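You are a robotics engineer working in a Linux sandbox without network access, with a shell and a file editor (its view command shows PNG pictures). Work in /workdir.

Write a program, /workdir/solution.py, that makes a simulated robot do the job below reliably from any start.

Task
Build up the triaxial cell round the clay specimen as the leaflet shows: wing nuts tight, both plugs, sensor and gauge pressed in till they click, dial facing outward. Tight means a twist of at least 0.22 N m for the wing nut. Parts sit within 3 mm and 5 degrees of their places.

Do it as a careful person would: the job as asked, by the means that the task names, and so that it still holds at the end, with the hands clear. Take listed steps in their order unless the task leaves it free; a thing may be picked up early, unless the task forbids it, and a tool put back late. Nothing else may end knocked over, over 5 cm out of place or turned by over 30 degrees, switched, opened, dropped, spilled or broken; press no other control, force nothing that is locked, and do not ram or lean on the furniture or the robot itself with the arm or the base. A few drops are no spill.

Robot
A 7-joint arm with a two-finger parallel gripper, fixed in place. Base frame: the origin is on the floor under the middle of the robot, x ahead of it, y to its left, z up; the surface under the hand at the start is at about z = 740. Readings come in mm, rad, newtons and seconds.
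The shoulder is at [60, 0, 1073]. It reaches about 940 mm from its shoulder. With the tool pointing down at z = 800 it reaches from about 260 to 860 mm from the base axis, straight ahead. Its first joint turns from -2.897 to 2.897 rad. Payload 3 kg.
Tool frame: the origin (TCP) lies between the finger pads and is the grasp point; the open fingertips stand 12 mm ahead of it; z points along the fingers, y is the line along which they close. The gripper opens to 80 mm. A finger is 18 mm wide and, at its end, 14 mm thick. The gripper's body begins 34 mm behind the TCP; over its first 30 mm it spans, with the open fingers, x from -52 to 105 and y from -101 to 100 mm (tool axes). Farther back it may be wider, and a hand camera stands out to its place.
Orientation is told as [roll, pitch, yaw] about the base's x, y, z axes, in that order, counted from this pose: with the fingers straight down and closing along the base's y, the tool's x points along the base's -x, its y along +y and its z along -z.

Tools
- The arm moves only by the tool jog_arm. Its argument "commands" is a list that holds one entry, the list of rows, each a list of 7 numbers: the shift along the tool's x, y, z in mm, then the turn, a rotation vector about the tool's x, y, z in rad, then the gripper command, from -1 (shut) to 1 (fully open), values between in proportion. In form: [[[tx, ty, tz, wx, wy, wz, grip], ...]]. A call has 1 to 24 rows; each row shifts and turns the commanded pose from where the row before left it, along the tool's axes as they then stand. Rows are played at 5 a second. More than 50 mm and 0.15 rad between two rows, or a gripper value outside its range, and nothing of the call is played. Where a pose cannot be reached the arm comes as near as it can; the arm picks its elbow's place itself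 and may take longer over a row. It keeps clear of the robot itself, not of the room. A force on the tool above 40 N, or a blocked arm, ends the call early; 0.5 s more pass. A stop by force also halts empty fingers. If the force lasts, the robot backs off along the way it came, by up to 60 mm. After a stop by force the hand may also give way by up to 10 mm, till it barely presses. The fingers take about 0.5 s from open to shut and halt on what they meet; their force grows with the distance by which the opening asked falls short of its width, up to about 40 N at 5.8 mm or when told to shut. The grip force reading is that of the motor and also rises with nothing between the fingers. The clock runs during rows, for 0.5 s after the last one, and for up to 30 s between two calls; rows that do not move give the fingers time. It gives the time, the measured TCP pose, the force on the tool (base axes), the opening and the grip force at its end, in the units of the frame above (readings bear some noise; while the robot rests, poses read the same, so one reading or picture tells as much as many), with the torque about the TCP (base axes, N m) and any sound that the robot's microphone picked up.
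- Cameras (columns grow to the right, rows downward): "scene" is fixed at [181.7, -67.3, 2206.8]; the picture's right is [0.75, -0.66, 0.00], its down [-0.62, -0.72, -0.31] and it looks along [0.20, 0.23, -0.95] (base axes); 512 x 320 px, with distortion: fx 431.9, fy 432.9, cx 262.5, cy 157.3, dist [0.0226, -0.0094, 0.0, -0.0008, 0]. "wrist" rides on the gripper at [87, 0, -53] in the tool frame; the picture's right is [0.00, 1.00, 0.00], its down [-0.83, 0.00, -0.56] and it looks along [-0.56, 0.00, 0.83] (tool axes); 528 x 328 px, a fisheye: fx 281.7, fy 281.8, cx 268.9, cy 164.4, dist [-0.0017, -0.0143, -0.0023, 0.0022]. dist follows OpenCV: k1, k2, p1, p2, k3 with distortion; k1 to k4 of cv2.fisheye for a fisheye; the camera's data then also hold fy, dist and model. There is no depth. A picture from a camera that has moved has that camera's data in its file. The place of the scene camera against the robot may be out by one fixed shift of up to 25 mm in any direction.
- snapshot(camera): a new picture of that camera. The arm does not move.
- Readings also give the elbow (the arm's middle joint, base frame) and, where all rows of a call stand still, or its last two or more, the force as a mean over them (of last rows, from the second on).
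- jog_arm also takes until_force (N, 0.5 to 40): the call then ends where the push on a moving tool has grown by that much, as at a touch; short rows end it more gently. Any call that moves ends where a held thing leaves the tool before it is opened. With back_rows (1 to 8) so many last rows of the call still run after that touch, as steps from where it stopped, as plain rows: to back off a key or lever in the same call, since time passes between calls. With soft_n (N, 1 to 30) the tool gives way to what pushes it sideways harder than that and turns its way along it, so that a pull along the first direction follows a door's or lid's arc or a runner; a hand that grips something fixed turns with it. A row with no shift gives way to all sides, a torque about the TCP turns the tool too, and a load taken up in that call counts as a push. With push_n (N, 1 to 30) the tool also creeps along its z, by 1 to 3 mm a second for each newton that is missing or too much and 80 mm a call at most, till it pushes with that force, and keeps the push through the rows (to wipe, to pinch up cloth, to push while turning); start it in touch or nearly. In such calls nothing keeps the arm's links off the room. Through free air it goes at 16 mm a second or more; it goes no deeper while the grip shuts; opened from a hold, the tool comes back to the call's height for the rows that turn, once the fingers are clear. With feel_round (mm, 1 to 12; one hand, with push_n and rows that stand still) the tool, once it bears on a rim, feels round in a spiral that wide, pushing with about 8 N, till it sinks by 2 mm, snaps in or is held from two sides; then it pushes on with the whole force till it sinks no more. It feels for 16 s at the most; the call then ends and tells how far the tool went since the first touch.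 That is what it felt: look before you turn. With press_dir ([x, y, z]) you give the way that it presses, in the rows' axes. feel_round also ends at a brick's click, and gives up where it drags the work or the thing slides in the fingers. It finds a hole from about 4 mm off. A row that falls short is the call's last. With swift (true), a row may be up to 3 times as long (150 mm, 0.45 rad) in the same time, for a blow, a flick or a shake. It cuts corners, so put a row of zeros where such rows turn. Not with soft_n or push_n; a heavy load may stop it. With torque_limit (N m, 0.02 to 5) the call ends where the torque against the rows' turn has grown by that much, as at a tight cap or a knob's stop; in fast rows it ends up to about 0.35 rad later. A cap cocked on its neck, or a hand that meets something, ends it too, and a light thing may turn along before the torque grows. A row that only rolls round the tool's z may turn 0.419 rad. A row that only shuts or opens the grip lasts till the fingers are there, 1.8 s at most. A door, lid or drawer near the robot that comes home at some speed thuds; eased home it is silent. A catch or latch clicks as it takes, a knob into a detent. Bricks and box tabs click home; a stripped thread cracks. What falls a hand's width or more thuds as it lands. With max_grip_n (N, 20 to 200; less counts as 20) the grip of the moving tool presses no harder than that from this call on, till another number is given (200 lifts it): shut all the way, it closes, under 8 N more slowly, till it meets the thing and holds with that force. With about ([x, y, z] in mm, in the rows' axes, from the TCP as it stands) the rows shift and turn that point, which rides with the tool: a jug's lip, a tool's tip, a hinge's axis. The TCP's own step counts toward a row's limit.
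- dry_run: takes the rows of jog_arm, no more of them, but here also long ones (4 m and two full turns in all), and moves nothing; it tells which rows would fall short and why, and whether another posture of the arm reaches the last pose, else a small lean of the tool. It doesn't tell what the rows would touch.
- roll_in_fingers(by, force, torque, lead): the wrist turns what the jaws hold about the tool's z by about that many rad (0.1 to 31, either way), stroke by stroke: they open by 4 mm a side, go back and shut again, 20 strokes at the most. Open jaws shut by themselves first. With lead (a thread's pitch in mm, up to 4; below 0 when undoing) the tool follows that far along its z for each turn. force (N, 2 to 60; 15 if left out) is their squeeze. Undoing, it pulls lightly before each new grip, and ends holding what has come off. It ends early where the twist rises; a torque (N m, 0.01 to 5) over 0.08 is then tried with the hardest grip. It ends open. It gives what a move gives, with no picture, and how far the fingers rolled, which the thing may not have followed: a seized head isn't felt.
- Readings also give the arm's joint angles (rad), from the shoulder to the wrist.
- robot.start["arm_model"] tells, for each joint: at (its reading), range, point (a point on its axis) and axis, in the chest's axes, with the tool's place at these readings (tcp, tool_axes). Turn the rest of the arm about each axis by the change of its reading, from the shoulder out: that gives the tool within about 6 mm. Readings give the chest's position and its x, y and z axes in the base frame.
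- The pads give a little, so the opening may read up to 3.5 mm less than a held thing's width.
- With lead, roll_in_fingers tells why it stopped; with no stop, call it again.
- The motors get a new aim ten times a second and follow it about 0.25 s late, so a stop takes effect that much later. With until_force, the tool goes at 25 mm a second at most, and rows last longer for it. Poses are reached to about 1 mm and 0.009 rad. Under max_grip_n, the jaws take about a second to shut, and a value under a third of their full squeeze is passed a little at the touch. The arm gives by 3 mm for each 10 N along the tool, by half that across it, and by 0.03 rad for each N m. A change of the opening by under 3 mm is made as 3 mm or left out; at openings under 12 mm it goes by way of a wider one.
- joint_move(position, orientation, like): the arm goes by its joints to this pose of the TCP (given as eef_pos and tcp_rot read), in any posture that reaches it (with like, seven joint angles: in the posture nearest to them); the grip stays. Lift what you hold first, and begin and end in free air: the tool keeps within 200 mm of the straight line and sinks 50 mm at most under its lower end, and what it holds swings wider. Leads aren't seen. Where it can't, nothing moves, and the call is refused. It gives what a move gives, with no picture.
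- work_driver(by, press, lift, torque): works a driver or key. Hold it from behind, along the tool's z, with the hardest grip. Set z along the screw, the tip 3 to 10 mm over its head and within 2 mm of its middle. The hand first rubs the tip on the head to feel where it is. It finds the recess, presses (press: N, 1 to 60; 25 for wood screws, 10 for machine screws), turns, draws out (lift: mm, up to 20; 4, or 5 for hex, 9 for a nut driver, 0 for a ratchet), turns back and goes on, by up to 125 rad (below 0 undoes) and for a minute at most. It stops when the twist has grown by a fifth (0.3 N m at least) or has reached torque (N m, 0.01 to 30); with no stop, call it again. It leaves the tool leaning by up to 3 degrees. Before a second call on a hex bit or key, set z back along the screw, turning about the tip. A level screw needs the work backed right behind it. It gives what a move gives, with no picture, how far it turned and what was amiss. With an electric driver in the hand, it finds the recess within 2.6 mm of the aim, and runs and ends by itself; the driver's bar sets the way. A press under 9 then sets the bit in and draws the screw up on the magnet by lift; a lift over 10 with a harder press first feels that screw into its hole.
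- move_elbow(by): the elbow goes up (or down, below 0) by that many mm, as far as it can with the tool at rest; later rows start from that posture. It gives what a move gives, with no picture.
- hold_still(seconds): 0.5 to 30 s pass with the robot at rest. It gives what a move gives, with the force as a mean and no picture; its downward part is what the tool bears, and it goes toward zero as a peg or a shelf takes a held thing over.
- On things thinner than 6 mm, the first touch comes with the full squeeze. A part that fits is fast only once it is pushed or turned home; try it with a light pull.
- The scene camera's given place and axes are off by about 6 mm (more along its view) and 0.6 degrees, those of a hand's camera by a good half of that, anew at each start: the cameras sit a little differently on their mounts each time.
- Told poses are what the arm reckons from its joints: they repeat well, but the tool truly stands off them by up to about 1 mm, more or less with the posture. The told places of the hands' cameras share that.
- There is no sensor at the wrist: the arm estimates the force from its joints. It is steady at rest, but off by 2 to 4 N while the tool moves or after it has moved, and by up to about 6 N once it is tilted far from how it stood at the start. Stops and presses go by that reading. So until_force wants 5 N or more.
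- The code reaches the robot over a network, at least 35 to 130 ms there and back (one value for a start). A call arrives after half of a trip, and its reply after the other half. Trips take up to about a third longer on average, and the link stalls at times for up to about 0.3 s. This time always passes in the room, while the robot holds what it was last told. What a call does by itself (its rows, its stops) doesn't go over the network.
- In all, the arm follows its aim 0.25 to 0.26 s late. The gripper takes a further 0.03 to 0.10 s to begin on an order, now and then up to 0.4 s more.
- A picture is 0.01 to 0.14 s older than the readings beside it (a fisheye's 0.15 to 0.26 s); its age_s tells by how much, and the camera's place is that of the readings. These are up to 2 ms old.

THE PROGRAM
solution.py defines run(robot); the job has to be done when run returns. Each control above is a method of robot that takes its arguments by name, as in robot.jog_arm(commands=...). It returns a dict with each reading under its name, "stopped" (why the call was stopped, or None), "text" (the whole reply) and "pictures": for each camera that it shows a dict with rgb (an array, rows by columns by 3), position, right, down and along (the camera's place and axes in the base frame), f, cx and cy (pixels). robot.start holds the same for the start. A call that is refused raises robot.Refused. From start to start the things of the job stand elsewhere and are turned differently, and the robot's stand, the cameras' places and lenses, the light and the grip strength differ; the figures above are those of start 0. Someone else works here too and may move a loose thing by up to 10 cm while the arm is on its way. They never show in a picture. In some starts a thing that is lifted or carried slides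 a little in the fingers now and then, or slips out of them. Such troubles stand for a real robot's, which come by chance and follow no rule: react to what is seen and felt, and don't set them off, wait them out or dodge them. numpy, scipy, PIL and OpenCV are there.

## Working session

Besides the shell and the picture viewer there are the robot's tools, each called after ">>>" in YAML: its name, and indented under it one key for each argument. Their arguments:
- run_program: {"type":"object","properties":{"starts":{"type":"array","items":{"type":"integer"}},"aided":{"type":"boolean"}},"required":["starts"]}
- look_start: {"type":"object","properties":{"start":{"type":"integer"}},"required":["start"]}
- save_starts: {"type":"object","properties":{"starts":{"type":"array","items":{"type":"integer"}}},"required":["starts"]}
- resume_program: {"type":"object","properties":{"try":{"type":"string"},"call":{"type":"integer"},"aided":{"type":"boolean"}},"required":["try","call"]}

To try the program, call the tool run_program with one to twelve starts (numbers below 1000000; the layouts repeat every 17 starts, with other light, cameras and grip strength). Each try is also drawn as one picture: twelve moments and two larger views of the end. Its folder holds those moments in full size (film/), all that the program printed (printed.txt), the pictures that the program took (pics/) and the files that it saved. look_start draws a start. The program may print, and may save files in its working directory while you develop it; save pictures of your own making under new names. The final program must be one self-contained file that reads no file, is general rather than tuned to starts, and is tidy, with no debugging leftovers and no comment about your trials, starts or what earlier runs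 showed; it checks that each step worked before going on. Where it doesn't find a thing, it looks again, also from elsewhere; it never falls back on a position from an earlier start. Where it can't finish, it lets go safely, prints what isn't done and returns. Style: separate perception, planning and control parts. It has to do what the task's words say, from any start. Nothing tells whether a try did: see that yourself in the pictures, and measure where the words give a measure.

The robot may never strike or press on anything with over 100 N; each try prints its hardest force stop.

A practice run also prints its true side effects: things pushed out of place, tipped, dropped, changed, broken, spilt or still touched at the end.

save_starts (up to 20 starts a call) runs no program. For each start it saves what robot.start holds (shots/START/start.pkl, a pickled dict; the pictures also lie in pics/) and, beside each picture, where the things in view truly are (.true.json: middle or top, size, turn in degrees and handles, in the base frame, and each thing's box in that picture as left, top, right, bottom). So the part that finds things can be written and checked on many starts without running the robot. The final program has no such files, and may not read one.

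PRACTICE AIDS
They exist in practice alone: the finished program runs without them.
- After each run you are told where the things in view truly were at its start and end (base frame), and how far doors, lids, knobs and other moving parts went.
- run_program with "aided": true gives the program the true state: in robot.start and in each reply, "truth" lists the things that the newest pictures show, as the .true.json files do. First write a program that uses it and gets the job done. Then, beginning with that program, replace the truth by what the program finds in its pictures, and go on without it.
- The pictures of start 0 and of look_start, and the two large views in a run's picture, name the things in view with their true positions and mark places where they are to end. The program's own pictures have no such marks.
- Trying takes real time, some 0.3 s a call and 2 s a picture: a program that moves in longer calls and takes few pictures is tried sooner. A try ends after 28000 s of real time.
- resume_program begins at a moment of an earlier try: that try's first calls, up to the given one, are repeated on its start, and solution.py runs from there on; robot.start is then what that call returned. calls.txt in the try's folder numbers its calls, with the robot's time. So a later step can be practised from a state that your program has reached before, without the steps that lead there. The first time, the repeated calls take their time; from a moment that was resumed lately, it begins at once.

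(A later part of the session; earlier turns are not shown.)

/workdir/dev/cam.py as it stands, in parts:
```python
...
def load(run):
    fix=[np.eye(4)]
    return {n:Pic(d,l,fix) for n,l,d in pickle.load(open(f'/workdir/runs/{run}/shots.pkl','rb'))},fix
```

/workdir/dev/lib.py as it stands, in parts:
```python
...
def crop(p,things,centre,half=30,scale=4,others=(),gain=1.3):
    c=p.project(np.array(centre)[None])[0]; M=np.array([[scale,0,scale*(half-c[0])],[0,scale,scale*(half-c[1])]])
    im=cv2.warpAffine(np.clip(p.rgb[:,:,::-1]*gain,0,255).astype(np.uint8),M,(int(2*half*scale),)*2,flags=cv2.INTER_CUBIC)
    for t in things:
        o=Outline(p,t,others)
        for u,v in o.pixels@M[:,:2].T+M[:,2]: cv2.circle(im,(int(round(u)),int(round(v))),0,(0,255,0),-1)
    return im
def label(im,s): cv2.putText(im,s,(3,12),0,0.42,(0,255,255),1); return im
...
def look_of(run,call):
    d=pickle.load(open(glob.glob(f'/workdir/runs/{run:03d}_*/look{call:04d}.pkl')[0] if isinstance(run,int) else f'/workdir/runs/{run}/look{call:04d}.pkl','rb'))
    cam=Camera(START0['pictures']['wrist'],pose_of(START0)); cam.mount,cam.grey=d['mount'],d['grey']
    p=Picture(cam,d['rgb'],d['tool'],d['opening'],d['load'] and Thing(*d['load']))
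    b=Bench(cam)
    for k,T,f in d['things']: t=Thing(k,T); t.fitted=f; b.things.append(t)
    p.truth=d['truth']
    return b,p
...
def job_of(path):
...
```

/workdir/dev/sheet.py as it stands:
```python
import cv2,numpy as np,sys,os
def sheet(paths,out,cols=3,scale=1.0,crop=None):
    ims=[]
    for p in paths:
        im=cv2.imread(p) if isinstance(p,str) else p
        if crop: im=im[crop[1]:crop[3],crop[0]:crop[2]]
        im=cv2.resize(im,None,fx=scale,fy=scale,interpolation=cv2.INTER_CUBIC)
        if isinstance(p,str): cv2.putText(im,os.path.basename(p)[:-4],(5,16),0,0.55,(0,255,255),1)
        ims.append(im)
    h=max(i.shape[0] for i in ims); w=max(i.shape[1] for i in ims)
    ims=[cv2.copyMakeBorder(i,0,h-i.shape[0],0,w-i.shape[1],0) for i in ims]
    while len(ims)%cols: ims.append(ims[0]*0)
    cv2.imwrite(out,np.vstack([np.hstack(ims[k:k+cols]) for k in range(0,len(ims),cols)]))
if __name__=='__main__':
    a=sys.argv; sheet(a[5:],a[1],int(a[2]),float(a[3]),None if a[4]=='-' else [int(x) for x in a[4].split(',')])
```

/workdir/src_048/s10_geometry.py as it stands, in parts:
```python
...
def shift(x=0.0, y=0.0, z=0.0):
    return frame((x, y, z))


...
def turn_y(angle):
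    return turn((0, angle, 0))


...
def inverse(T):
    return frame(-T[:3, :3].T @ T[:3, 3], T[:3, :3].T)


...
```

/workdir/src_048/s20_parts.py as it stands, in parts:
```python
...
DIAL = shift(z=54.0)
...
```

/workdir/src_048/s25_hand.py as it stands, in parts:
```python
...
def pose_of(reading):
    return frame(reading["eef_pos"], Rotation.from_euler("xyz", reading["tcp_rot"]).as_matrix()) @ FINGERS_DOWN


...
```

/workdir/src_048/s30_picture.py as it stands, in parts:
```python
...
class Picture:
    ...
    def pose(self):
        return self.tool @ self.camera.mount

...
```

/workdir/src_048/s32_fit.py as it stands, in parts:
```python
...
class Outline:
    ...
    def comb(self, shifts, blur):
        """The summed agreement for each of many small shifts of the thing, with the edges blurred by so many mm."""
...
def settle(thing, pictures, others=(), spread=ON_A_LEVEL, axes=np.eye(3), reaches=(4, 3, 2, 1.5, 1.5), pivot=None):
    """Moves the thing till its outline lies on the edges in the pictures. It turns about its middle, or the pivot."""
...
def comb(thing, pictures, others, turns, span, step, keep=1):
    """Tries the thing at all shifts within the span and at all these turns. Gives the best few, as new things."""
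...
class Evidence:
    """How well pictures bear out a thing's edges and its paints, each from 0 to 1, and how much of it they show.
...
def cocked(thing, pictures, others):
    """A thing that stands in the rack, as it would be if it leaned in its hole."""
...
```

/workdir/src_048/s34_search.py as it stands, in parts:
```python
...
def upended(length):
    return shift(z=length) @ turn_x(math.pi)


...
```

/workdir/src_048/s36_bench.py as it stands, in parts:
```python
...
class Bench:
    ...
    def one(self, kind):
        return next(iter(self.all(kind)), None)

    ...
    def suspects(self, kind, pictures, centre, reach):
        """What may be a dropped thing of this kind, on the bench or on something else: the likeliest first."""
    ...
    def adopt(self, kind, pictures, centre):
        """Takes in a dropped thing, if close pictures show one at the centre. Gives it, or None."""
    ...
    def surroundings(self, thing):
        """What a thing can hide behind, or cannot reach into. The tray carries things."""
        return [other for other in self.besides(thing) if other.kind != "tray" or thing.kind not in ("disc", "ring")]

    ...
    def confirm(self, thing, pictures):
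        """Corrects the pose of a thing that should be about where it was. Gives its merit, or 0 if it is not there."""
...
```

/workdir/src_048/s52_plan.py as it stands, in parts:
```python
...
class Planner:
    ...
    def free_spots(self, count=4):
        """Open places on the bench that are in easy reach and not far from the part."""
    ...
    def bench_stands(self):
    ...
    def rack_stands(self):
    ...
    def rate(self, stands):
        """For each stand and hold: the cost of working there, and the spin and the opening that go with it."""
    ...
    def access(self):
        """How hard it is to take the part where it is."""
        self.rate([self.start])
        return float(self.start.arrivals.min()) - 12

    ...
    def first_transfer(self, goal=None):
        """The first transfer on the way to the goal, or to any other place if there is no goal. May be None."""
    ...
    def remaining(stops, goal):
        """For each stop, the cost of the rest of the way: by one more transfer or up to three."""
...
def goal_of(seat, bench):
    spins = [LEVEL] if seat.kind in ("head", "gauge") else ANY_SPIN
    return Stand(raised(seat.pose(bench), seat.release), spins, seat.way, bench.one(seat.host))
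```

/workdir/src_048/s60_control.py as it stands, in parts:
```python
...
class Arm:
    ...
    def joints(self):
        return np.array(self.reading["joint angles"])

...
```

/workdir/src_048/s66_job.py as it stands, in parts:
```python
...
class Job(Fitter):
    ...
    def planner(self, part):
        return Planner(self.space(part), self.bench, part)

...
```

```bash
cd /workdir && V="in hand" N=70 W=160 bash dev/lg.sh 48 200 520 150; cat src/s40_arm.py | sed -n 60,170p
```

```text
[200] confirm base 0.39 moved [-0.2 -0.1 0. ] 0.003 TB [0. -0.1 0.7] t0 y-37
[200] confirm disc 0.62 moved [-0.2 -0.4 0. ] 0.001 TB [0.4 0.4 -0.5] t0 y-127
[200] SITS True [-0. -0.3 -0. ]
[200] CHECKPOINT lower disc t 297.6 cpu 172
[200] PICK specimen [890.9 172.8 777.9] cost 27 tilt 24 24 -> set None w 38.0 True 49.0
[205] confirm specimen 0.46 moved [-0.4 -0.3 -0. ] 0.006 TB [-0.4 -0.5 0.1] t0 y-136
[208] confirm specimen 0.84 moved [0.6 0.2 0. ] 0.021 TB [-1.1 -0.8 0.1] t0 y-136 | L-0.0 [-0.10.
[215] jog_ [891. 172.7 850.1] F [-0.3, -1.7, 0.7] w 25.2 [stopped in row 5: the held thing left the tool]
[215] TROUBLE pick the part slipped out of the fingers
[215] LOSE specimen [891.1 172.8 777.9]
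[216] SEEK LOST specimen [891. 172.7 740. ]
[233] confirm leaflet 0.91 moved [0.3 0.9 0. ] 0.0 
[233] confirm rack 0.96 moved [0.5 -0.4 0. ] 0.003 
[233] confirm red plug 0.5 moved [0.9 0.4 -0. ] 0.009 
[233] confirm ram 0.43 moved [0.2 -0.1 0. ] 0.005 TB [-0.1 -0.4 1. ] t0 y156
[245] adopt specimen [882.7 113.5 758.9] (array([882.4, 113.2, 758.9]), np.float64(1.66), [-0.0, 1.0, 0.0], TB [-0.4 -0.2 0.1] t90 y169) 
[245] found [882.4 113.2 758.9] 1.66 TB [-0.4 -0.2 0.1] t90 y169
[245] PICK specimen [882.4 113.2 758.9] cost 42 tilt 30 61 -> set None w 41 False 52.0
[250] confirm specimen 0.78 moved [-0.3 0. 0. ] 0.003 TB [-0.2 -0.2 0.1] t90 y169
[253] confirm specimen 0.83 moved [-0.4 -0.1 0. ] 0.001 TB [0.2 -0.1 0.1] t90 y169 | L0.5 [0.2-0.5]
[260] picked True 38.0 | L5.6 [-0.4-0.2] | L-5.0 [-0.10.5]
[272] TROUBLE place the specimen does not come to rest at its height
[272] PUT BACK | L-3.4 [0.1-0.4]
[288] LOOK ROUND [630. -30. 740.]
[301] confirm base 0.68 moved [-0.2 0.3 0. ] 0.002 TB [0.2 -0.3 0.7] t0 y-37
[301] confirm rack 0.0 moved [0. 0. 0.] 0.0 
[301] confirm holder 0.0 moved [0. 0. 0.] 0.0 
[301] LOSE holder [705.3 5.1 748. ]
[301] confirm vent plug 0.43 moved [-10. -10.6 0. ] 0.031 TB [0.7 1.2 -0. ] t90 y-47
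[301] confirm nut 0.22 moved [0.3 0.1 -0. ] 0.005 TB [-0.5 -0.2 -0.5] t90 y130
[301] PICK specimen [881.8 113.1 758.9] cost 44 tilt 15 76 -> set None w 41 False 52.0
[306] confirm specimen 0.49 moved [-14.9 -69.8 -0. ] 3.142 TB [-0.5 -0.3 0.1] t90 y153
[306] picked False 80.0
[306] PICK specimen [891.5 114.3 758.9] cost 41 tilt 15 76 -> set None w 41 False 52.0
[311] confirm specimen 0.82 moved [-0. -0.1 -0. ] 0.002 TB [-0.4 -0.3 0.1] t90 y153
[314] confirm specimen 0.85 moved [0.1 0.1 -0. ] 0.0 TB [-0.5 -0.4 0.1] t90 y153 | L-0.7 [0.-0.1]
[320] picked True 38.4
[322] jog_ [849.3 146.2 812.7] F [-0.1, -1.2, 2.2] w 12.2 [stopped in row 7: the held thing left the tool]
[322] TROUBLE place the part slipped out of the fingers
[322] LOSE specimen [891.5 114.4 758.9]
[323] SEEK LOST specimen [849.3 146.2 740. ]
[340] confirm leaflet 0.91 moved [-0.1 -0.5 -0. ] 0.0 
[340] confirm rack 0.0 moved [0. 0. 0.] 0.0 
[340] confirm red plug 0.0 moved [0. 0. 0.] 0.0 
[340] LOSE red plug [792.5 98.3 750. ]
[340] confirm ram 0.41 moved [-0. -0.3 0. ] 0.0 TB [-0.1 -0.1 1. ] t0 y156
[352] adopt specimen [869.7 125.3 758.9] (array([869.9, 125.7, 758.9]), np.float64(1.71), [-0.0, 1.0, -0.0], TB [-0.9 -0.7 0.1] t90 y137) 
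[352] found [869.9 125.7 758.9] 1.71 TB [-0.9 -0.7 0.1] t90 y137
[352] PICK specimen [869.9 125.7 758.9] cost 41 tilt 45 47 -> set None w 42 False 53.0
[357] confirm specimen 0.83 moved [-0.2 -0. 0. ] 0.001 TB [-0.7 -0.7 0.1] t90 y137
[360] confirm specimen 0.87 moved [-0.4 -0.2 0. ] 0.0 TB [-0.2 -0.5 0.1] t90 y137 | L-0.0 [-0.60.2]
[367] picked True 37.8 | L-5.7 [-0.3-0.5]
[379] TROUBLE place the specimen does not come to rest at its height
[379] PUT BACK | L0.8 [0.1-0.3]
[395] LOOK ROUND [525. 600. 740.]
[408] PICK specimen [869.2 125.5 758.9] cost 46 tilt 15 77 -> set None w 46 False 57.0
[413] confirm specimen 0.48 moved [-10.1 11.8 -0. ] 3.142 TB [0. -0.3 0.1] t90 y150
[413] picked False 80.0
[413] PICK specimen [866. 132.3 758.9] cost 43 tilt 15 76 -> set None w 41 False 52.0
[418] confirm specimen 0.83 moved [0.1 -0.1 -0. ] 0.0 TB [-0.1 -0.2 0.1] t90 y150
[421] confirm specimen 0.87 moved [-0.2 -0. -0. ] 0.002 TB [0. -0.1 0.1] t90 y150 | L-0.2 [0.30.7]
[427] picked True 38.0 | L-5.4 [0.5-0.6]
[440] TROUBLE place the specimen does not come to rest at its height
[440] PUT BACK | L-3.7 [0.20.3]
[455] LOOK ROUND [390. 180. 740.]
[468] confirm base 0.59 moved [0.3 -0.1 0. ] 0.003 TB [-0.1 -0.3 0.7] t0 y-37
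[468] confirm tray 0.72 moved [0.3 0. 0. ] 0.001 
[468] confirm nut 0.22 moved [0.2 0.1 -0. ] 0.004 TB [0.1 0.1 -0.5] t90 y-37
[468] PICK specimen [866. 132.1 758.9] cost 48 tilt 40 50 -> set None w 38.0 True 49.0

    def around(self, azimuth, radius, z):
        return np.r_[self.shoulder[:2] + radius * np.array([math.cos(azimuth), math.sin(azimuth)]), z]

    def first_guesses(self, poses):
        wrist = poses[:, :3, 3] - 200 * poses[:, :3, 2] - self.shoulder
        q = np.tile(EASY_POSTURE, (len(poses), 1))
        q[:, 0] = np.arctan2(wrist[:, 1], wrist[:, 0])
        yaw = np.arctan2(-poses[:, 1, 0] - poses[:, 0, 1], poses[:, 1, 1] - poses[:, 0, 0])
        middle = (self.low[6] + self.high[6]) / 2
        q[:, 6] = np.clip(middle + wrap(q[:, 0] - yaw - middle), self.low[6] + 0.1, self.high[6] - 0.1)
        return q

    def reach(self, poses):
        """Joint angles with the elbow up, and how much room is left: below 0 the pose is out of reach."""
        poses = np.asarray(poses)
        guesses = self.first_guesses(poses)
        q, room = guesses.copy(), np.full(len(poses), -1.0)
        near = np.linalg.norm(poses[:, :3, 3] - 207 * poses[:, :3, 2] - self.shoulder, axis=1) < 810
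        for twist in (0.0, -1.4, 1.4):
            open_ = np.flatnonzero(near & (room < 0.15))
            if len(open_):
                found, left = self.solve(poses[open_], guesses[open_] + twist * np.array([0, 0, 0, 0, 1, 0, -0.8]))
                better = left > room[open_]
                q[open_[better]], room[open_[better]] = found[better], left[better]
        return q, room

    def trace(self, poses, joints):
        """The joints that the arm takes on its way through the poses. It moves them no more than it has to."""
        run = [joints]
        for pose in poses:
            run.append(self.solve([pose], run[-1], 2, 0.0)[0][0])
        return np.array(run[1:])

    def solve(self, poses, seeds, rounds=30, elbow_pull=0.3):
        poses = np.asarray(poses)
        q = np.array(np.broadcast_to(seeds, (len(poses), 7)), float)
        for step in range(rounds):
            places, frames, tcp = self.links(q)
            twist = Rotation.from_matrix(poses[:, :3, :3] @ np.swapaxes(frames[-1] @ self.tool, 1, 2)).as_rotvec()
            miss = np.c_[(poses[:, :3, 3] - tcp) / 400, twist]
            axes = np.stack([axes @ axis for axes, axis in zip(frames, self.axes)], 1)
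            J = np.swapaxes(np.concatenate([np.cross(axes, tcp[:, None] - np.stack(places, 1)) / 400, axes], 2), 1, 2)
            wish = np.clip(self.low + 0.3 - q, 0, None) - np.clip(q - self.high + 0.3, 0, None)
            wish[:, 2] -= elbow_pull * q[:, 2]
            wish *= step < rounds - 6
            pull = np.linalg.solve(J @ np.swapaxes(J, 1, 2) + 1e-3 * np.eye(6), miss[..., None] - J @ wish[..., None])
            move = wish + (np.swapaxes(J, 1, 2) @ pull)[..., 0]
            q = np.clip(q + move / np.maximum(1, np.abs(move).max(1, keepdims=True) / 0.4), self.low, self.high)
        room = np.minimum(np.minimum(q - self.low, self.high - q).min(1) - 0.04, q[:, 3] - 0.6)
        return q, np.where(np.abs(miss).max(1) < 2e-3, room, -1.0)


class Space:
    """The bench as a map of heights, one cell a millimetre. Where the hand has room, it can also rise freely."""

    MARGINS = (1, 2, 4, 7, 12, 20)
    EXTREMES = np.array([(110.0, 0, -70), (0, 104, -60), (0, -104, -60), (0, 0, 0), (-53, 0, -70), (0, 0, -200)])

    def __init__(self, kinematics, things, headroom=80.0, perch=0.0):
        """On its way the hand stays over the headroom, and leaves room for a perch of this height on tall things."""
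        self.kinematics, self.headroom = kinematics, headroom
        points = np.vstack([apply(thing.pose, thing.shape.skin) for thing in things] + [[(500, 0, TABLE_Z)]])
        self.corner = np.floor(points[:, :2].min(0)) - 30
        cells = np.rint(points[:, :2] - self.corner).astype(int)
        heights = np.zeros(cells.max(0) + 30, np.float32)
        np.maximum.at(heights, (cells[:, 0], cells[:, 1]), (points[:, 2] - TABLE_Z).astype(np.float32))
        heights = cv2.morphologyEx(heights, cv2.MORPH_CLOSE, np.ones((5, 5), np.uint8))
        self.maps, grown = {}, 0
        for margin in self.MARGINS:
            self.maps[margin] = heights = cv2.dilate(heights, disk(margin - grown))
            grown = margin
        heights += np.float32(perch) * (heights > 100)

    def lack(self, poses, points, margin, least=0.0):
        """How far each pose must rise for its points to stand over everything within the margin of them."""
        heights, lacks = self.maps[margin], []
        for chunk in np.array_split(np.asarray(poses, np.float32).reshape(-1, 4, 4), 1 + len(poses) // 100):
            x, y, z = np.swapaxes(chunk[:, :3, :3] @ points.T.astype(np.float32) + chunk[:, :3, 3:], 0, 1)
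            rows = np.clip(x - np.float32(self.corner[0] - 0.5), 0, heights.shape[0] - 1).astype(np.intp)
            columns = np.clip(y - np.float32(self.corner[1] - 0.5), 0, heights.shape[1] - 1).astype(np.intp)
            lacks.append((np.maximum(heights[rows, columns], least) - z).max(1, initial=-np.inf) + TABLE_Z)
        return np.concatenate(lacks)

    def arm_lack(self, q):
        forearm, wrist = self.kinematics.wrist_frames(q)
        return np.maximum(self.lack(forearm, FOREARM_POINTS, 12), self.lack(wrist, WRIST_POINTS, 12))

    def reaches(self, poses):
        q, room = self.kinematics.reach(poses)
        return (room > 0.05) & (self.arm_lack(q) < -5)

    def crowds_robot(self, poses):
        offsets = (poses[:, :2, :3] @ self.EXTREMES.T + poses[:, :2, 3:]) - self.kinematics.shoulder[:2, None]
        return np.linalg.norm(offsets, axis=1).min(1) < 190

    def grade(self, poses, fingers):
        """From 0, where the hand would touch something, to 4, where it has ample room."""
        grades, left = np.zeros(len(poses), int), np.flatnonzero(~self.crowds_robot(poses))
        for grade, (near, far) in enumerate(((1, 4), (2, 4), (4, 7), (7, 12)), 1):
            left = left[self.lack(poses[left], fingers, near) < 0.0]
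            left = left[self.lack(poses[left], HAND_POINTS, far) < -1.5 * grade]
            grades[left] = grade
        return grades

    def travel_lack(self, poses, carried):
        """How far the poses lie under the height at which the hand travels safely, with the points that it carries."""
        return self.lack(poses, np.vstack([HAND_POINTS, carried]), 20, self.headroom) + 15

    def cruise_lack(self, poses, carried):
        return np.maximum(0, self.travel_lack(poses, carried))
```

```bash
cd /workdir && ls runs/048_start150/look02[5-9]* runs/048_start150/look030* | tr '\n' ' '; cat > dev/t50.py <<'E'
exec(open('/workdir/dev/lib.py').read())
f=open('/workdir/runs/048_start150/joints.pkl','rb')
while True:
    try: c,n,rows,p,r,q,st=pickle.load(f)
    except EOFError: break
    if 258<=c<=290:
        T=pose_of(dict(eef_pos=p,tcp_rot=r)); print(c,n[:3],len(rows) if n=='jog_arm' else '',p,'z',T[:3,2],'x',T[:3,0],st and st[:30])
ims=[]
for c in sorted(int(x[-8:-4]) for x in glob.glob('/workdir/runs/048_start150/look*')):
    if 250<=c<=302:
        d=pickle.load(open(f'/workdir/runs/048_start150/look{c:04d}.pkl','rb')); print(c,[(x['centre'],x['yaw']) for x in d['truth'] if 'block' in x['name']],[(k,T[:2,3]) for k,T,_ in d['things'] if k in('rack','holder')])
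        ims.append(label(cv2.resize(d['rgb'][:,:,::-1].copy(),None,fx=0.8,fy=0.8),str(c)))
ims=ims[:9]+[ims[0]*0]*(9-len(ims[:9])); cv2.imwrite('/workdir/dev/out.png',np.vstack([np.hstack(ims[i:i+3]) for i in (0,3,6)]))
E
python3 dev/t50.py
```

```text
runs/048_start150/look0250.pkl runs/048_start150/look0253.pkl runs/048_start150/look0265.pkl runs/048_start150/look0268.pkl runs/048_start150/look0279.pkl runs/048_start150/look0282.pkl runs/048_start150/look0293.pkl runs/048_start150/look0297.pkl runs/048_start150/look0301.pkl runs/048_start150/look0306.pkl 258 jog 8 [873.0, 77.6, 759.4] z [ 0.22  0.45 -0.87] x [0.38 0.78 0.5 ] None
259 jog 3 [873.1, 77.6, 759.2] z [ 0.22  0.45 -0.87] x [0.38 0.78 0.5 ] None
260 jog 5 [873.1, 77.3, 802.4] z [ 0.22  0.45 -0.87] x [0.39 0.78 0.5 ] None
262 jog 24 [672.1, -21.0, 857.0] z [-0.28  0.76 -0.58] x [-0.55 -0.63 -0.55] None
263 jog 7 [631.7, -29.3, 857.2] z [-0.34  0.81 -0.48] x [-0.09 -0.54 -0.84] None
266 jog 4 [632.3, -29.1, 834.0] z [-0.34  0.81 -0.48] x [-0.09 -0.54 -0.84] None
269 jog 1 [632.2, -29.1, 834.2] z [-0.34  0.81 -0.48] x [-0.09 -0.54 -0.84] None
270 jog 2 [631.9, -29.4, 830.0] z [-0.35  0.81 -0.48] x [-0.08 -0.54 -0.84] None
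271 jog 11 [631.6, -30.0, 819.9] z [-0.35  0.81 -0.48] x [-0.08 -0.54 -0.84] stopped in row 7: the force on
272 jog 6 [631.9, -29.3, 809.3] z [-0.35  0.81 -0.48] x [-0.08 -0.54 -0.84] None
273 jog 5 [631.4, -28.8, 856.7] z [-0.35  0.81 -0.48] x [-0.08 -0.54 -0.84] None
275 jog 24 [838.2, 43.4, 805.3] z [ 0.12  0.52 -0.84] x [-0.13  0.85  0.51] None
276 jog 7 [872.6, 77.2, 806.2] z [ 0.23  0.45 -0.86] x [0.38 0.78 0.51] None
277 jog 2 [873.3, 77.0, 805.7] z [ 0.22  0.45 -0.86] x [0.39 0.77 0.51] None
280 jog 4 [871.5, 79.2, 772.3] z [ 0.22  0.44 -0.87] x [0.39 0.78 0.49] None
283 jog 3 [871.3, 79.5, 779.1] z [ 0.22  0.44 -0.87] x [0.39 0.78 0.49] None
284 jog 2 [872.7, 77.5, 774.4] z [ 0.22  0.44 -0.87] x [0.39 0.78 0.49] None
285 jog 11 [872.8, 77.4, 755.8] z [ 0.22  0.44 -0.87] x [0.39 0.78 0.49] stopped in row 11: the force o
286 jog 3 [872.8, 77.5, 755.8] z [ 0.22  0.44 -0.87] x [0.39 0.78 0.49] None
287 jog 10 [873.3, 78.2, 914.9] z [ 0.22  0.44 -0.87] x [0.39 0.78 0.49] None
288 jog 1 [873.4, 78.2, 914.9] z [ 0.22  0.44 -0.87] x [0.39 0.78 0.49] None
289 jog 3 [873.4, 78.2, 914.9] z [ 0.22  0.44 -0.87] x [0.39 0.78 0.49] None
250 [] [('rack', array([789.53,  46.01])), ('holder', array([705.32,   5.05]))]
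253 [] [('rack', array([789.53,  46.01])), ('holder', array([705.32,   5.05]))]
265 [] [('rack', array([789.53,  46.01])), ('holder', array([705.32,   5.05]))]
268 [] [('rack', array([789.53,  46.01])), ('holder', array([705.32,   5.05]))]
279 [] [('rack', array([789.53,  46.01])), ('holder', array([705.32,   5.05]))]
282 [] [('rack', array([789.53,  46.01])), ('holder', array([705.32,   5.05]))]
293 [] [('rack', array([789.53,  46.01])), ('holder', array([705.32,   5.05]))]
297 [] [('rack', array([789.53,  46.01])), ('holder', array([705.32,   5.05]))]
301 [] [('rack', array([789.53,  46.01])), ('holder', array([705.32,   5.05]))]
```

View /workdir/dev/out.png

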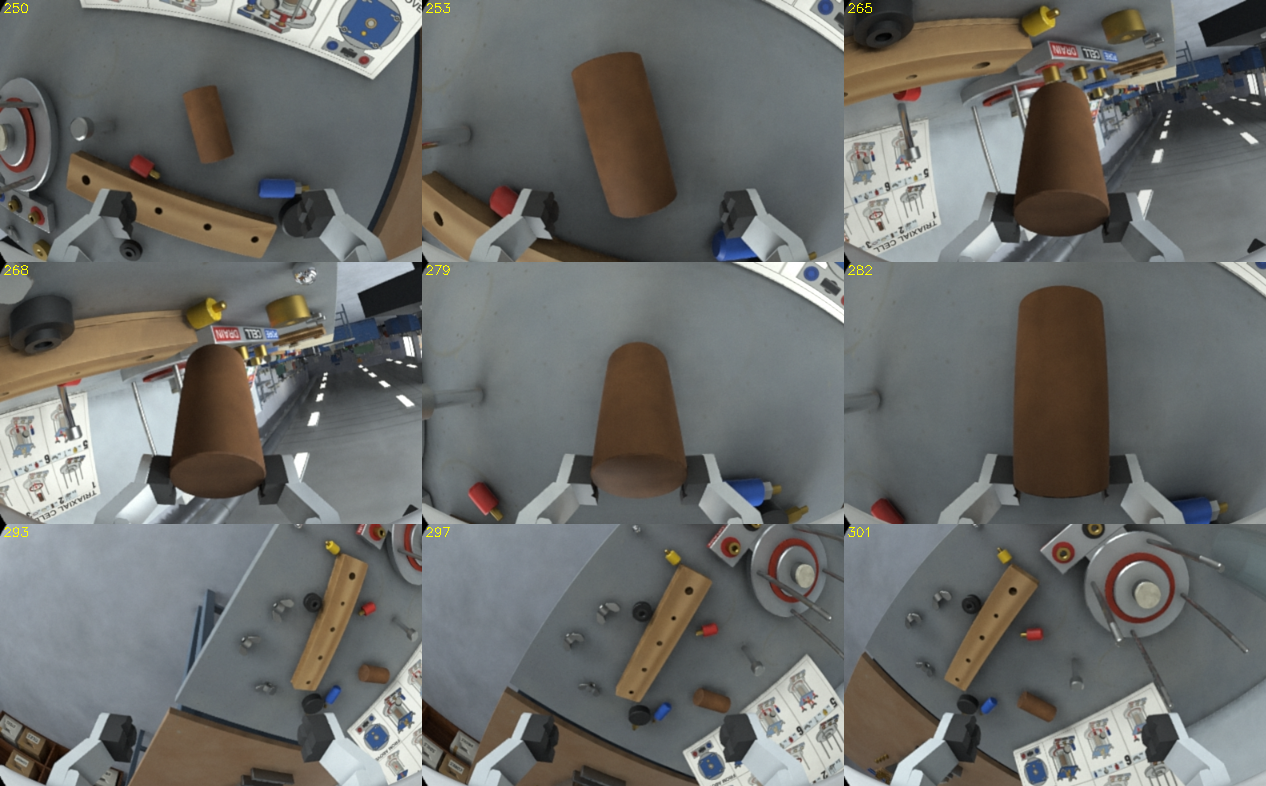

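```bash
cd /workdir && sed -n 176,252p src/s32_fit.py; sed -n 8,32p src/s62_scout.py; cat > dev/t51.py <<'E'
exec(open('/workdir/dev/lib.py').read())
ims=[]
for c in (1336,1339,1362,1367,1370,1382,1385):
    b,p=look_of('048_start143',c); g=p.load or b.one('gauge'); ims.append(label(crop(p,[g],g.middle,75,2.1),str(c)))
L=sorted(int(x[-8:-4]) for x in glob.glob('/workdir/runs/048_start143/look*'))
for c in [x for x in L if 1415<x<=1427]+[1668,1698]:
    b,p=look_of('048_start143',c); ims.append(label(crop(p,[],(479,496,759),75,2.1),str(c)))
cv2.imwrite('/workdir/dev/out.png',np.vstack([np.hstack(ims[i:i+4]) for i in (0,4,8)]))
E
python3 dev/t51.py
```

```text
def sunk(thing, others):
    """How deep a thing would reach into the bench or into one of the others. Below 0 it would float."""
    return max([TABLE_Z - thing.bottom] + [overlap(thing, other) for other in others])


def tilted(thing, pictures, others, fallen=False):
    """The thing as it would be if it leaned on something, where the pictures clearly bear that out; else the thing."""
    others = [other for other in others if other is not thing]
    best, merit = thing, 1.15 * Evidence(thing, pictures, others).merit
    poses = [thing.pose @ turn_z(roll) for roll in (-0.35, 0.0, 0.35) if not roll or thing.kind in ("nut", "gauge")]
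    poses += [frame(thing.middle) @ turn(0.25 * axis) @ frame(-thing.middle) @ thing.pose
              for axis in circle(6 * fallen)]
    for pose in poses:
        trial = Thing(thing.kind, pose)
        trial.pose = raised(pose, thing.bottom - trial.bottom)
        for _ in range(3 * fallen):
            trial.pose = raised(trial.pose, sunk(trial, others))
        trial = comb(trial, pictures[:3], others, (-0.25, 0.0, 0.25), 6, 1.5)[0]
        evidence = Evidence(settle(trial, pictures, others, ANYHOW, reaches=(4, 4, 3, 3, 2, 1.5)), pictures, others)
        tilt = angle_between(trial.pose[2, :3], thing.pose[2, :3])
        if evidence.merit > merit and abs(sunk(trial, others)) < 2.5 and tilt > (0.2 if thing.kind == "nut" else 0.13):
            best, merit = trial, evidence.merit
    return best


def cocked(thing, pictures, others):
    """A thing that stands in the rack, as it would be if it leaned in its hole."""
    def rough_merit(trial):
        outlines = [Outline(picture, trial, others) for picture in pictures[-2:]]
        return sum(outline.comb(np.zeros((1, 3)), 1.5)[0] / (20 + len(outline.points)) for outline in outlines)
    mouth = (0, 0, RACKED[thing.kind][1])
    leans = np.vstack([0.06 * k * circle(6 * k) for k in range(1, 6)])
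    trials = [Thing(thing.kind, thing.pose @ frame(mouth) @ turn(lean) @ inverse(frame(mouth))) for lean in leans]
    return settle(max(trials, key=rough_merit), pictures, others, IN_A_HOLE, pivot=mouth)


def swivelled(gauge, picture):
    """The pads do not fix how a gauge is turned about the middle of its round case, but its stem shows that."""
    def stem_merit(trial):
        outline = Outline(picture, trial)
        if not len(outline.points):
            return 0
        return outline.agreement()[apply(inverse(trial.pose), outline.points)[:, 2] < 26].sum()
    trials = [Thing(gauge.kind, gauge.pose @ DIAL @ turn_y(angle) @ inverse(DIAL))
              for angle in np.linspace(-0.4, 0.4, 81)]
    merits = np.convolve(list(map(stem_merit, trials)), (0.25, 0.5, 0.25), "same")
    return trials[merits.argmax()] if merits.max() > max(13, 1.1 * merits[40] + 3) else gauge


def fit_load(picture, taken):
    """How the part lies that was taken with this tool pose. It counts as moved only where that clearly shows.

    A part slides the way that it hangs or has hung. A nut may also swing between the pads.
    """
    expected, tool, picture.load = picture.load, picture.tool, None
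    swings = expected.kind == "nut"
    downs = unit(np.array([UP, -tool[2, :3], -taken[2, :3], -tool[2, :3] - taken[2, :3]]) * (1, 0, 1))
    slides = np.mgrid[-8:8.1:0.8, 0:1, -6:10:0.8].T if swings else np.arange(0, 10, 0.4)[:, None, None] * downs
    slides, combed = slides.reshape(-1, 3) @ tool[:3, :3].T, []
    for angle in np.linspace(-0.63, 0.63, 19) if swings else [0.0]:
        pose = tool @ turn_y(angle) @ inverse(tool) @ expected.pose
        outline = Outline(picture, Thing(expected.kind, pose))
        merits = outline.comb(slides, 0.6) / (20 + len(outline.points)) / (1 + (slides ** 2).sum(1) / 300)
        combed.append((merits.max(), frame(slides[merits.argmax()]) @ pose))
    poses = [expected.pose] + [pose for _, pose in sorted(combed, key=lambda pair: -pair[0])[:5]]
    spread = BETWEEN_THE_PADS * (1, 1, 1, 1, 1 + 50 * swings, 1)
    trials = [settle(Thing(expected.kind, pose), [picture], (), spread, tool[:3, :3], (3, 2, 1.5)) for pose in poses]
    merits = [1.5 * Evidence(trial, [picture]).merit for trial in trials]
    k = int(np.argmax([merits[0] * (1.3 if swings else 1.15)] + merits[1:]))
    best = trials[k] if swings else Thing(expected.kind, poses[k])
    now, before = (picture.project(apply(thing.pose, best.shape.skin)) for thing in (best, expected))
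    moved = np.linalg.norm(now - before, axis=1)
    clear = merits[k] > (0.25 if swings else 0.12) and np.percentile(moved, 80) > 3.5 and best.kind != "ball"
    load = best if clear else expected
    picture.load = swivelled(load, picture) if load.kind == "gauge" else load
    return picture.load
    def __init__(self, robot):
        self.arm, self.kinematics = Arm(robot), Kinematics(robot.start)
        self.bench = Bench(Camera(robot.start["pictures"]["wrist"], self.arm.pose))
        self.grasp = np.eye(4)

    def space(self, without=None):
        """The room round the hand. It keeps higher than anything that is not found yet.

        The empty hand also keeps over whatever someone may move meanwhile. A load is carried low, lest it fall far.
        """
        things = [thing for thing in self.bench.things if thing not in (self.arm.load, without)]
        loose = [thing.kind for thing in things
                 if not thing.fitted and thing.kind not in FURNISHINGS and not self.arm.load]
        heights = [float(np.ptp(SHAPES[kind].skin[:, 2])) for kind in loose + self.bench.missing()]
        least = 28.0 if self.arm.load else 80.0
        return Space(self.kinematics, things, max([least] + heights), 35.0 * bool(self.bench.missing()))

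    def carried(self):
        load = [apply(inverse(self.grasp), self.arm.load.shape.skin)] if self.arm.load else []
        return np.vstack([finger_points(self.arm.width)] + load)

    def lift_elbow(self, space):
        """Brings the elbow up again. Left to itself, it drifts sideways and down."""
        way, rise = elbow_swing(space, self.arm.joints, self.arm.aim)
        if way > 40 and rise < 80:
```

View /workdir/dev/out.png

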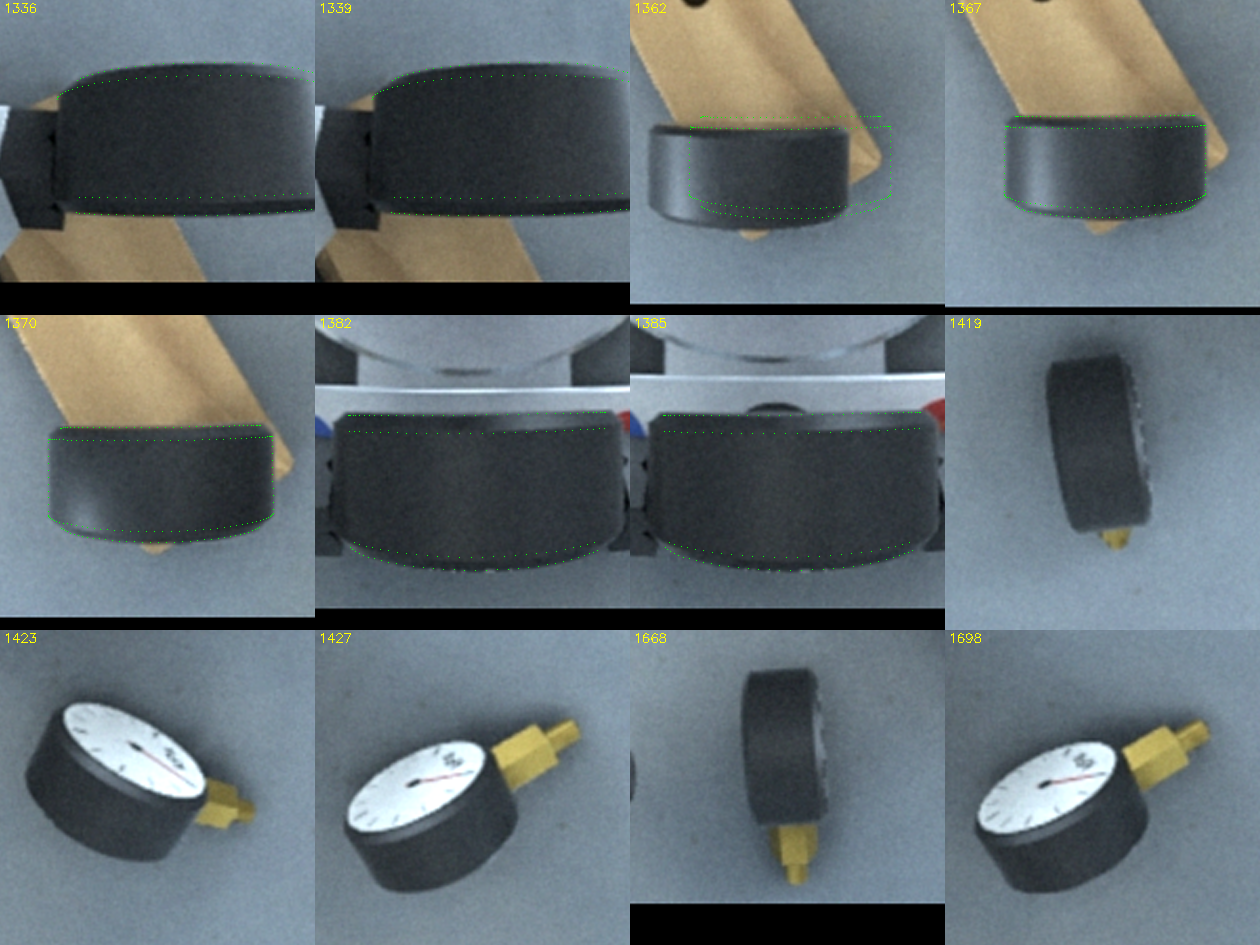

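```bash
cd /workdir && grep -h -A1 "until_force=36" runs/0[34]*/log.txt | sed 's/  */ /g' | cut -c1-120 | head -8; grep -n "DIAL =" src/*; sed -n 128,156p src/s20_parts.py; cat > dev/e50.py <<'E'
exec(open('/workdir/dev/ed.py').read())
S=sub
S('s34','''class Rest:''','''def on_its_rim(lean):
    return shift(z=24.9) @ turn_y(lean) @ inverse(DIAL)


class Rest:''')
S('s34','''Rest("sensor", upended(64), 42)]''','''Rest("sensor", upended(64), 42),
          Rest("gauge", on_its_rim(1.15), 22, 12, 30), Rest("gauge", on_its_rim(-1.15), 22, 12, 30)]''')
S('s50','''    up = part.pose[:3, 1] * np.sign(part.pose[2, 1])''','''    up = part.pose[:3, 1] * math.copysign(1, part.pose[2, 1])''')
E
python3 dev/e50.py; cat > dev/t52.py <<'E'
exec(open('/workdir/dev/lib.py').read())
b,p=look_of('048_start143',1362); g=b.one('gauge'); g.racked=True; others=b.surroundings(g); P=[p]
t=settle(comb(g,P,others,[0.0],12,1.2,2)[0],P,others); c=cocked(g,P,others); print('upright',Evidence(t,P,others).merit,t.middle,'cocked',Evidence(c,P,others).merit,c.middle,math.degrees(math.acos(c.pose[2,2])))
for n in (1367,1370):
    P.append(look_of('048_start143',n)[1]); t=settle(t,P,others); c=cocked(g,P,others); print('upright',Evidence(t,P,others).merit,t.middle,'cocked',Evidence(c,P,others).merit,c.middle,math.degrees(math.acos(c.pose[2,2])))
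L=sorted(int(x[-8:-4]) for x in glob.glob('/workdir/runs/048_start143/look*'))
P=[look_of('048_start143',c) for c in L if 1398<c<=1427]; b=P[-1][0]; j=job_of('048_start143/cp1317.pkl'); b.footprint=j.bench.footprint
print([(round(m,2),t.middle,t.pose[2,:3]) for m,t in b.suspects('gauge',[p for _,p in P[:-3]],np.array([450.3,383.8,740]),190)[:3]])
t=b.adopt('gauge',[p for _,p in P[-3:]],np.array([482,502,751.])); print(t and (t.middle,t.merit,t.pose[2,:3]))
j.bench=b; print(b.confirm(t,[P[-1][1]]),t.middle,t.pose[2,:3])
tr=j.planner(t).first_transfer(goal_of(j.seats[-2],b)); print(j.seats[-2].name,tr and (tr.cost,tr.hold.width,tr.hold.exact,tr.stand.way,tr.end[2,:3],(tr.start@tr.hold.pose)[2,:3],(tr.end@tr.hold.pose)[2,:3]))
E
python3 dev/t52.py
```

```text
[1238] jog_ until_force=36.0 [582.5 108. 819. ] F [-4.0, 1.6, 6.1] w 0.0 ['heard: snap', 'stopped in row 17: touch']
[1238] L 2.0 [ 0.3 -0.6]
--
[1385] jog_ until_force=36.0 [481.1 -92.5 954.9] F [-1.5, -1.9, 2.2] w 0.0 ['heard: snap', 'stopped in row 16: touch']
[1385] L 1.7 [0.7 0.1]
src/s20_parts.py:16:DIAL = shift(z=54.0)
class Thing:
    """One thing on the bench: its believed pose, the last pictures of it, and the tool poses that failed on it."""

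    def __init__(self, kind, pose):
        self.kind, self.shape, self.pose = kind, SHAPES[kind], pose
        self.merit, self.fitted, self.racked, self.views, self.shunned = 0.0, False, False, [], []

    @property
    def middle(self):
        return apply(self.pose, self.shape.middle)

    @property
    def bottom(self):
        return float(apply(self.pose, self.shape.skin)[:, 2].min())

    @property
    def summit(self):
        """The point over its origin that is as high as its top."""
        return np.r_[self.pose[:2, 3], apply(self.pose, self.shape.skin)[:, 2].max()]

    @property
    def upright(self):
        return self.pose[2, 2] > 0.9

    @property
    def leaning(self):
        """Whether it lies propped on something or rolled onto one side."""
        return self.kind in ("nut", "gauge") and abs(self.pose[2, 2]) < 0.9 and abs(self.pose[2, 1]) < 0.997
upright 0.2968745961030068 [733.67  64.62 791.5 ] cocked 0.24540281167227918 [737.02  66.25 790.84] 14.471965858368074
upright 0.3779441790975537 [733.7   64.52 791.5 ] cocked 0.3957925576896091 [737.17  65.51 790.88] 14.212636894677876
upright 0.3659597723573923 [733.85  64.51 791.5 ] cocked 0.4075742332478129 [737.22  65.45 791.18] 13.971981057569526
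[(np.float64(0.57), array([479.03, 495.63, 758.98]), array([-0.91, -0.  ,  0.41])), (np.float64(0.45), array([479.31, 495.61, 758.98]), array([0.91, 0.  , 0.41])), (np.float64(0.43), array([476.47, 495.35, 758.98]), array([-0.91, -0.  ,  0.41]))]
(array([479.14, 495.45, 758.98]), np.float64(1.575584071487622), array([-0.91, -0.  ,  0.41]))
0.5265074874571842 [479.24 495.28 758.98] [-0.91 -0.    0.41]
gauge None
```

```bash
cd /workdir && cat >> dev/t52.py <<'E'
pl=j.planner(t); print(pl.access(),len(pl.holds),[(pl.holds[k].width,pl.holds[k].exact,round(pl.start.costs[k],1)) for k in np.argsort(pl.start.costs)[:8]])
print(pl.free_spots(), [ (x.kind,x.middle) for x in b.things if not x.fitted], len(b.traces))
st=pl.bench_stands(); pl.rate(st); print(len(st),np.sort([(pl.start.costs+s.arrivals).min() for s in st])[:5])
g=goal_of(j.seats[-2],b); pl.rate([g]); print(g.arrivals.min(), pl.first_transfer())
E
python3 dev/t52.py | tail -4
```

```text
5.164795930335622 460 [(50, False, np.float64(0.2)), (50, False, np.float64(0.2)), (50, False, np.float64(0.2)), (50, False, np.float64(0.2)), (50, False, np.float64(0.2)), (50, False, np.float64(0.2)), (50, False, np.float64(0.3)), (50, False, np.float64(0.3))]
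[(array([405., 555., 740.]), np.float64(0.3856913907705464)), (array([510., 510., 740.]), np.float64(0.38974999130453913)), (array([330., 585., 740.]), np.float64(0.4362488329242105)), (array([480., 585., 740.]), np.float64(0.5424506001481606))] [('base', array([403.44, 306.92, 836.25])), ('leaflet', array([944.75, 347.11, 871.5 ])), ('rack', array([673.07, 159.35, 752.  ])), ('tray', array([144.56, 511.61, 748.5 ])), ('holder', array([570.93, 129.6 , 748.  ])), ('sensor', array([835.56,  88.84, 751.  ])), ('gauge', array([479.24, 495.28, 758.98]))] 0
144 [17.59 17.6  17.63 17.65 17.66]
13.755880289762551 <__main__.Transfer object at 0x7fef93986660>
```

```bash
cd /workdir && cat >> dev/t52.py <<'E'
rs=pl.rack_stands(); pl.rate(rs); print(len(rs),np.sort([(s.costs+g.arrivals).min() for s in rs])[:4]); A=np.array([s.costs for s in st]).min(0); B=np.array([s.arrivals for s in rs]).min(0); print((A+B).min(), np.isfinite(B).sum(),np.isfinite(A).sum())
r=pl.remaining(st+rs,g); print(np.sort(r)[:5],np.sort(r[:len(st)])[:5],np.isfinite(r).sum(),[(s.pose[2,:3],x) for s,x in zip(st,r) if np.isfinite(x)][:3])
print([(s.pose[2,:3],round((pl.start.costs+s.arrivals).min(),1)) for s in st[:36:6]])
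E
python3 dev/t52.py | tail -3
```

```text
18.094644554186637 160 292
[13.86 13.92 13.94 13.97 13.97] [13.86 13.92 13.94 13.98 14.01] 168 [(array([0., 1., 0.]), np.float64(34.40831889257047)), (array([0., 1., 0.]), np.float64(34.40831933375412)), (array([0., 1., 0.]), np.float64(33.4696855700307))]
[(array([0., 1., 0.]), np.float64(inf)), (array([0., 1., 0.]), np.float64(inf)), (array([ 0., -1.,  0.]), np.float64(inf)), (array([ 0., -1.,  0.]), np.float64(inf)), (array([-0.91, -0.  ,  0.41]), np.float64(17.7)), (array([-0.91, -0.  ,  0.41]), np.float64(18.2))]
```

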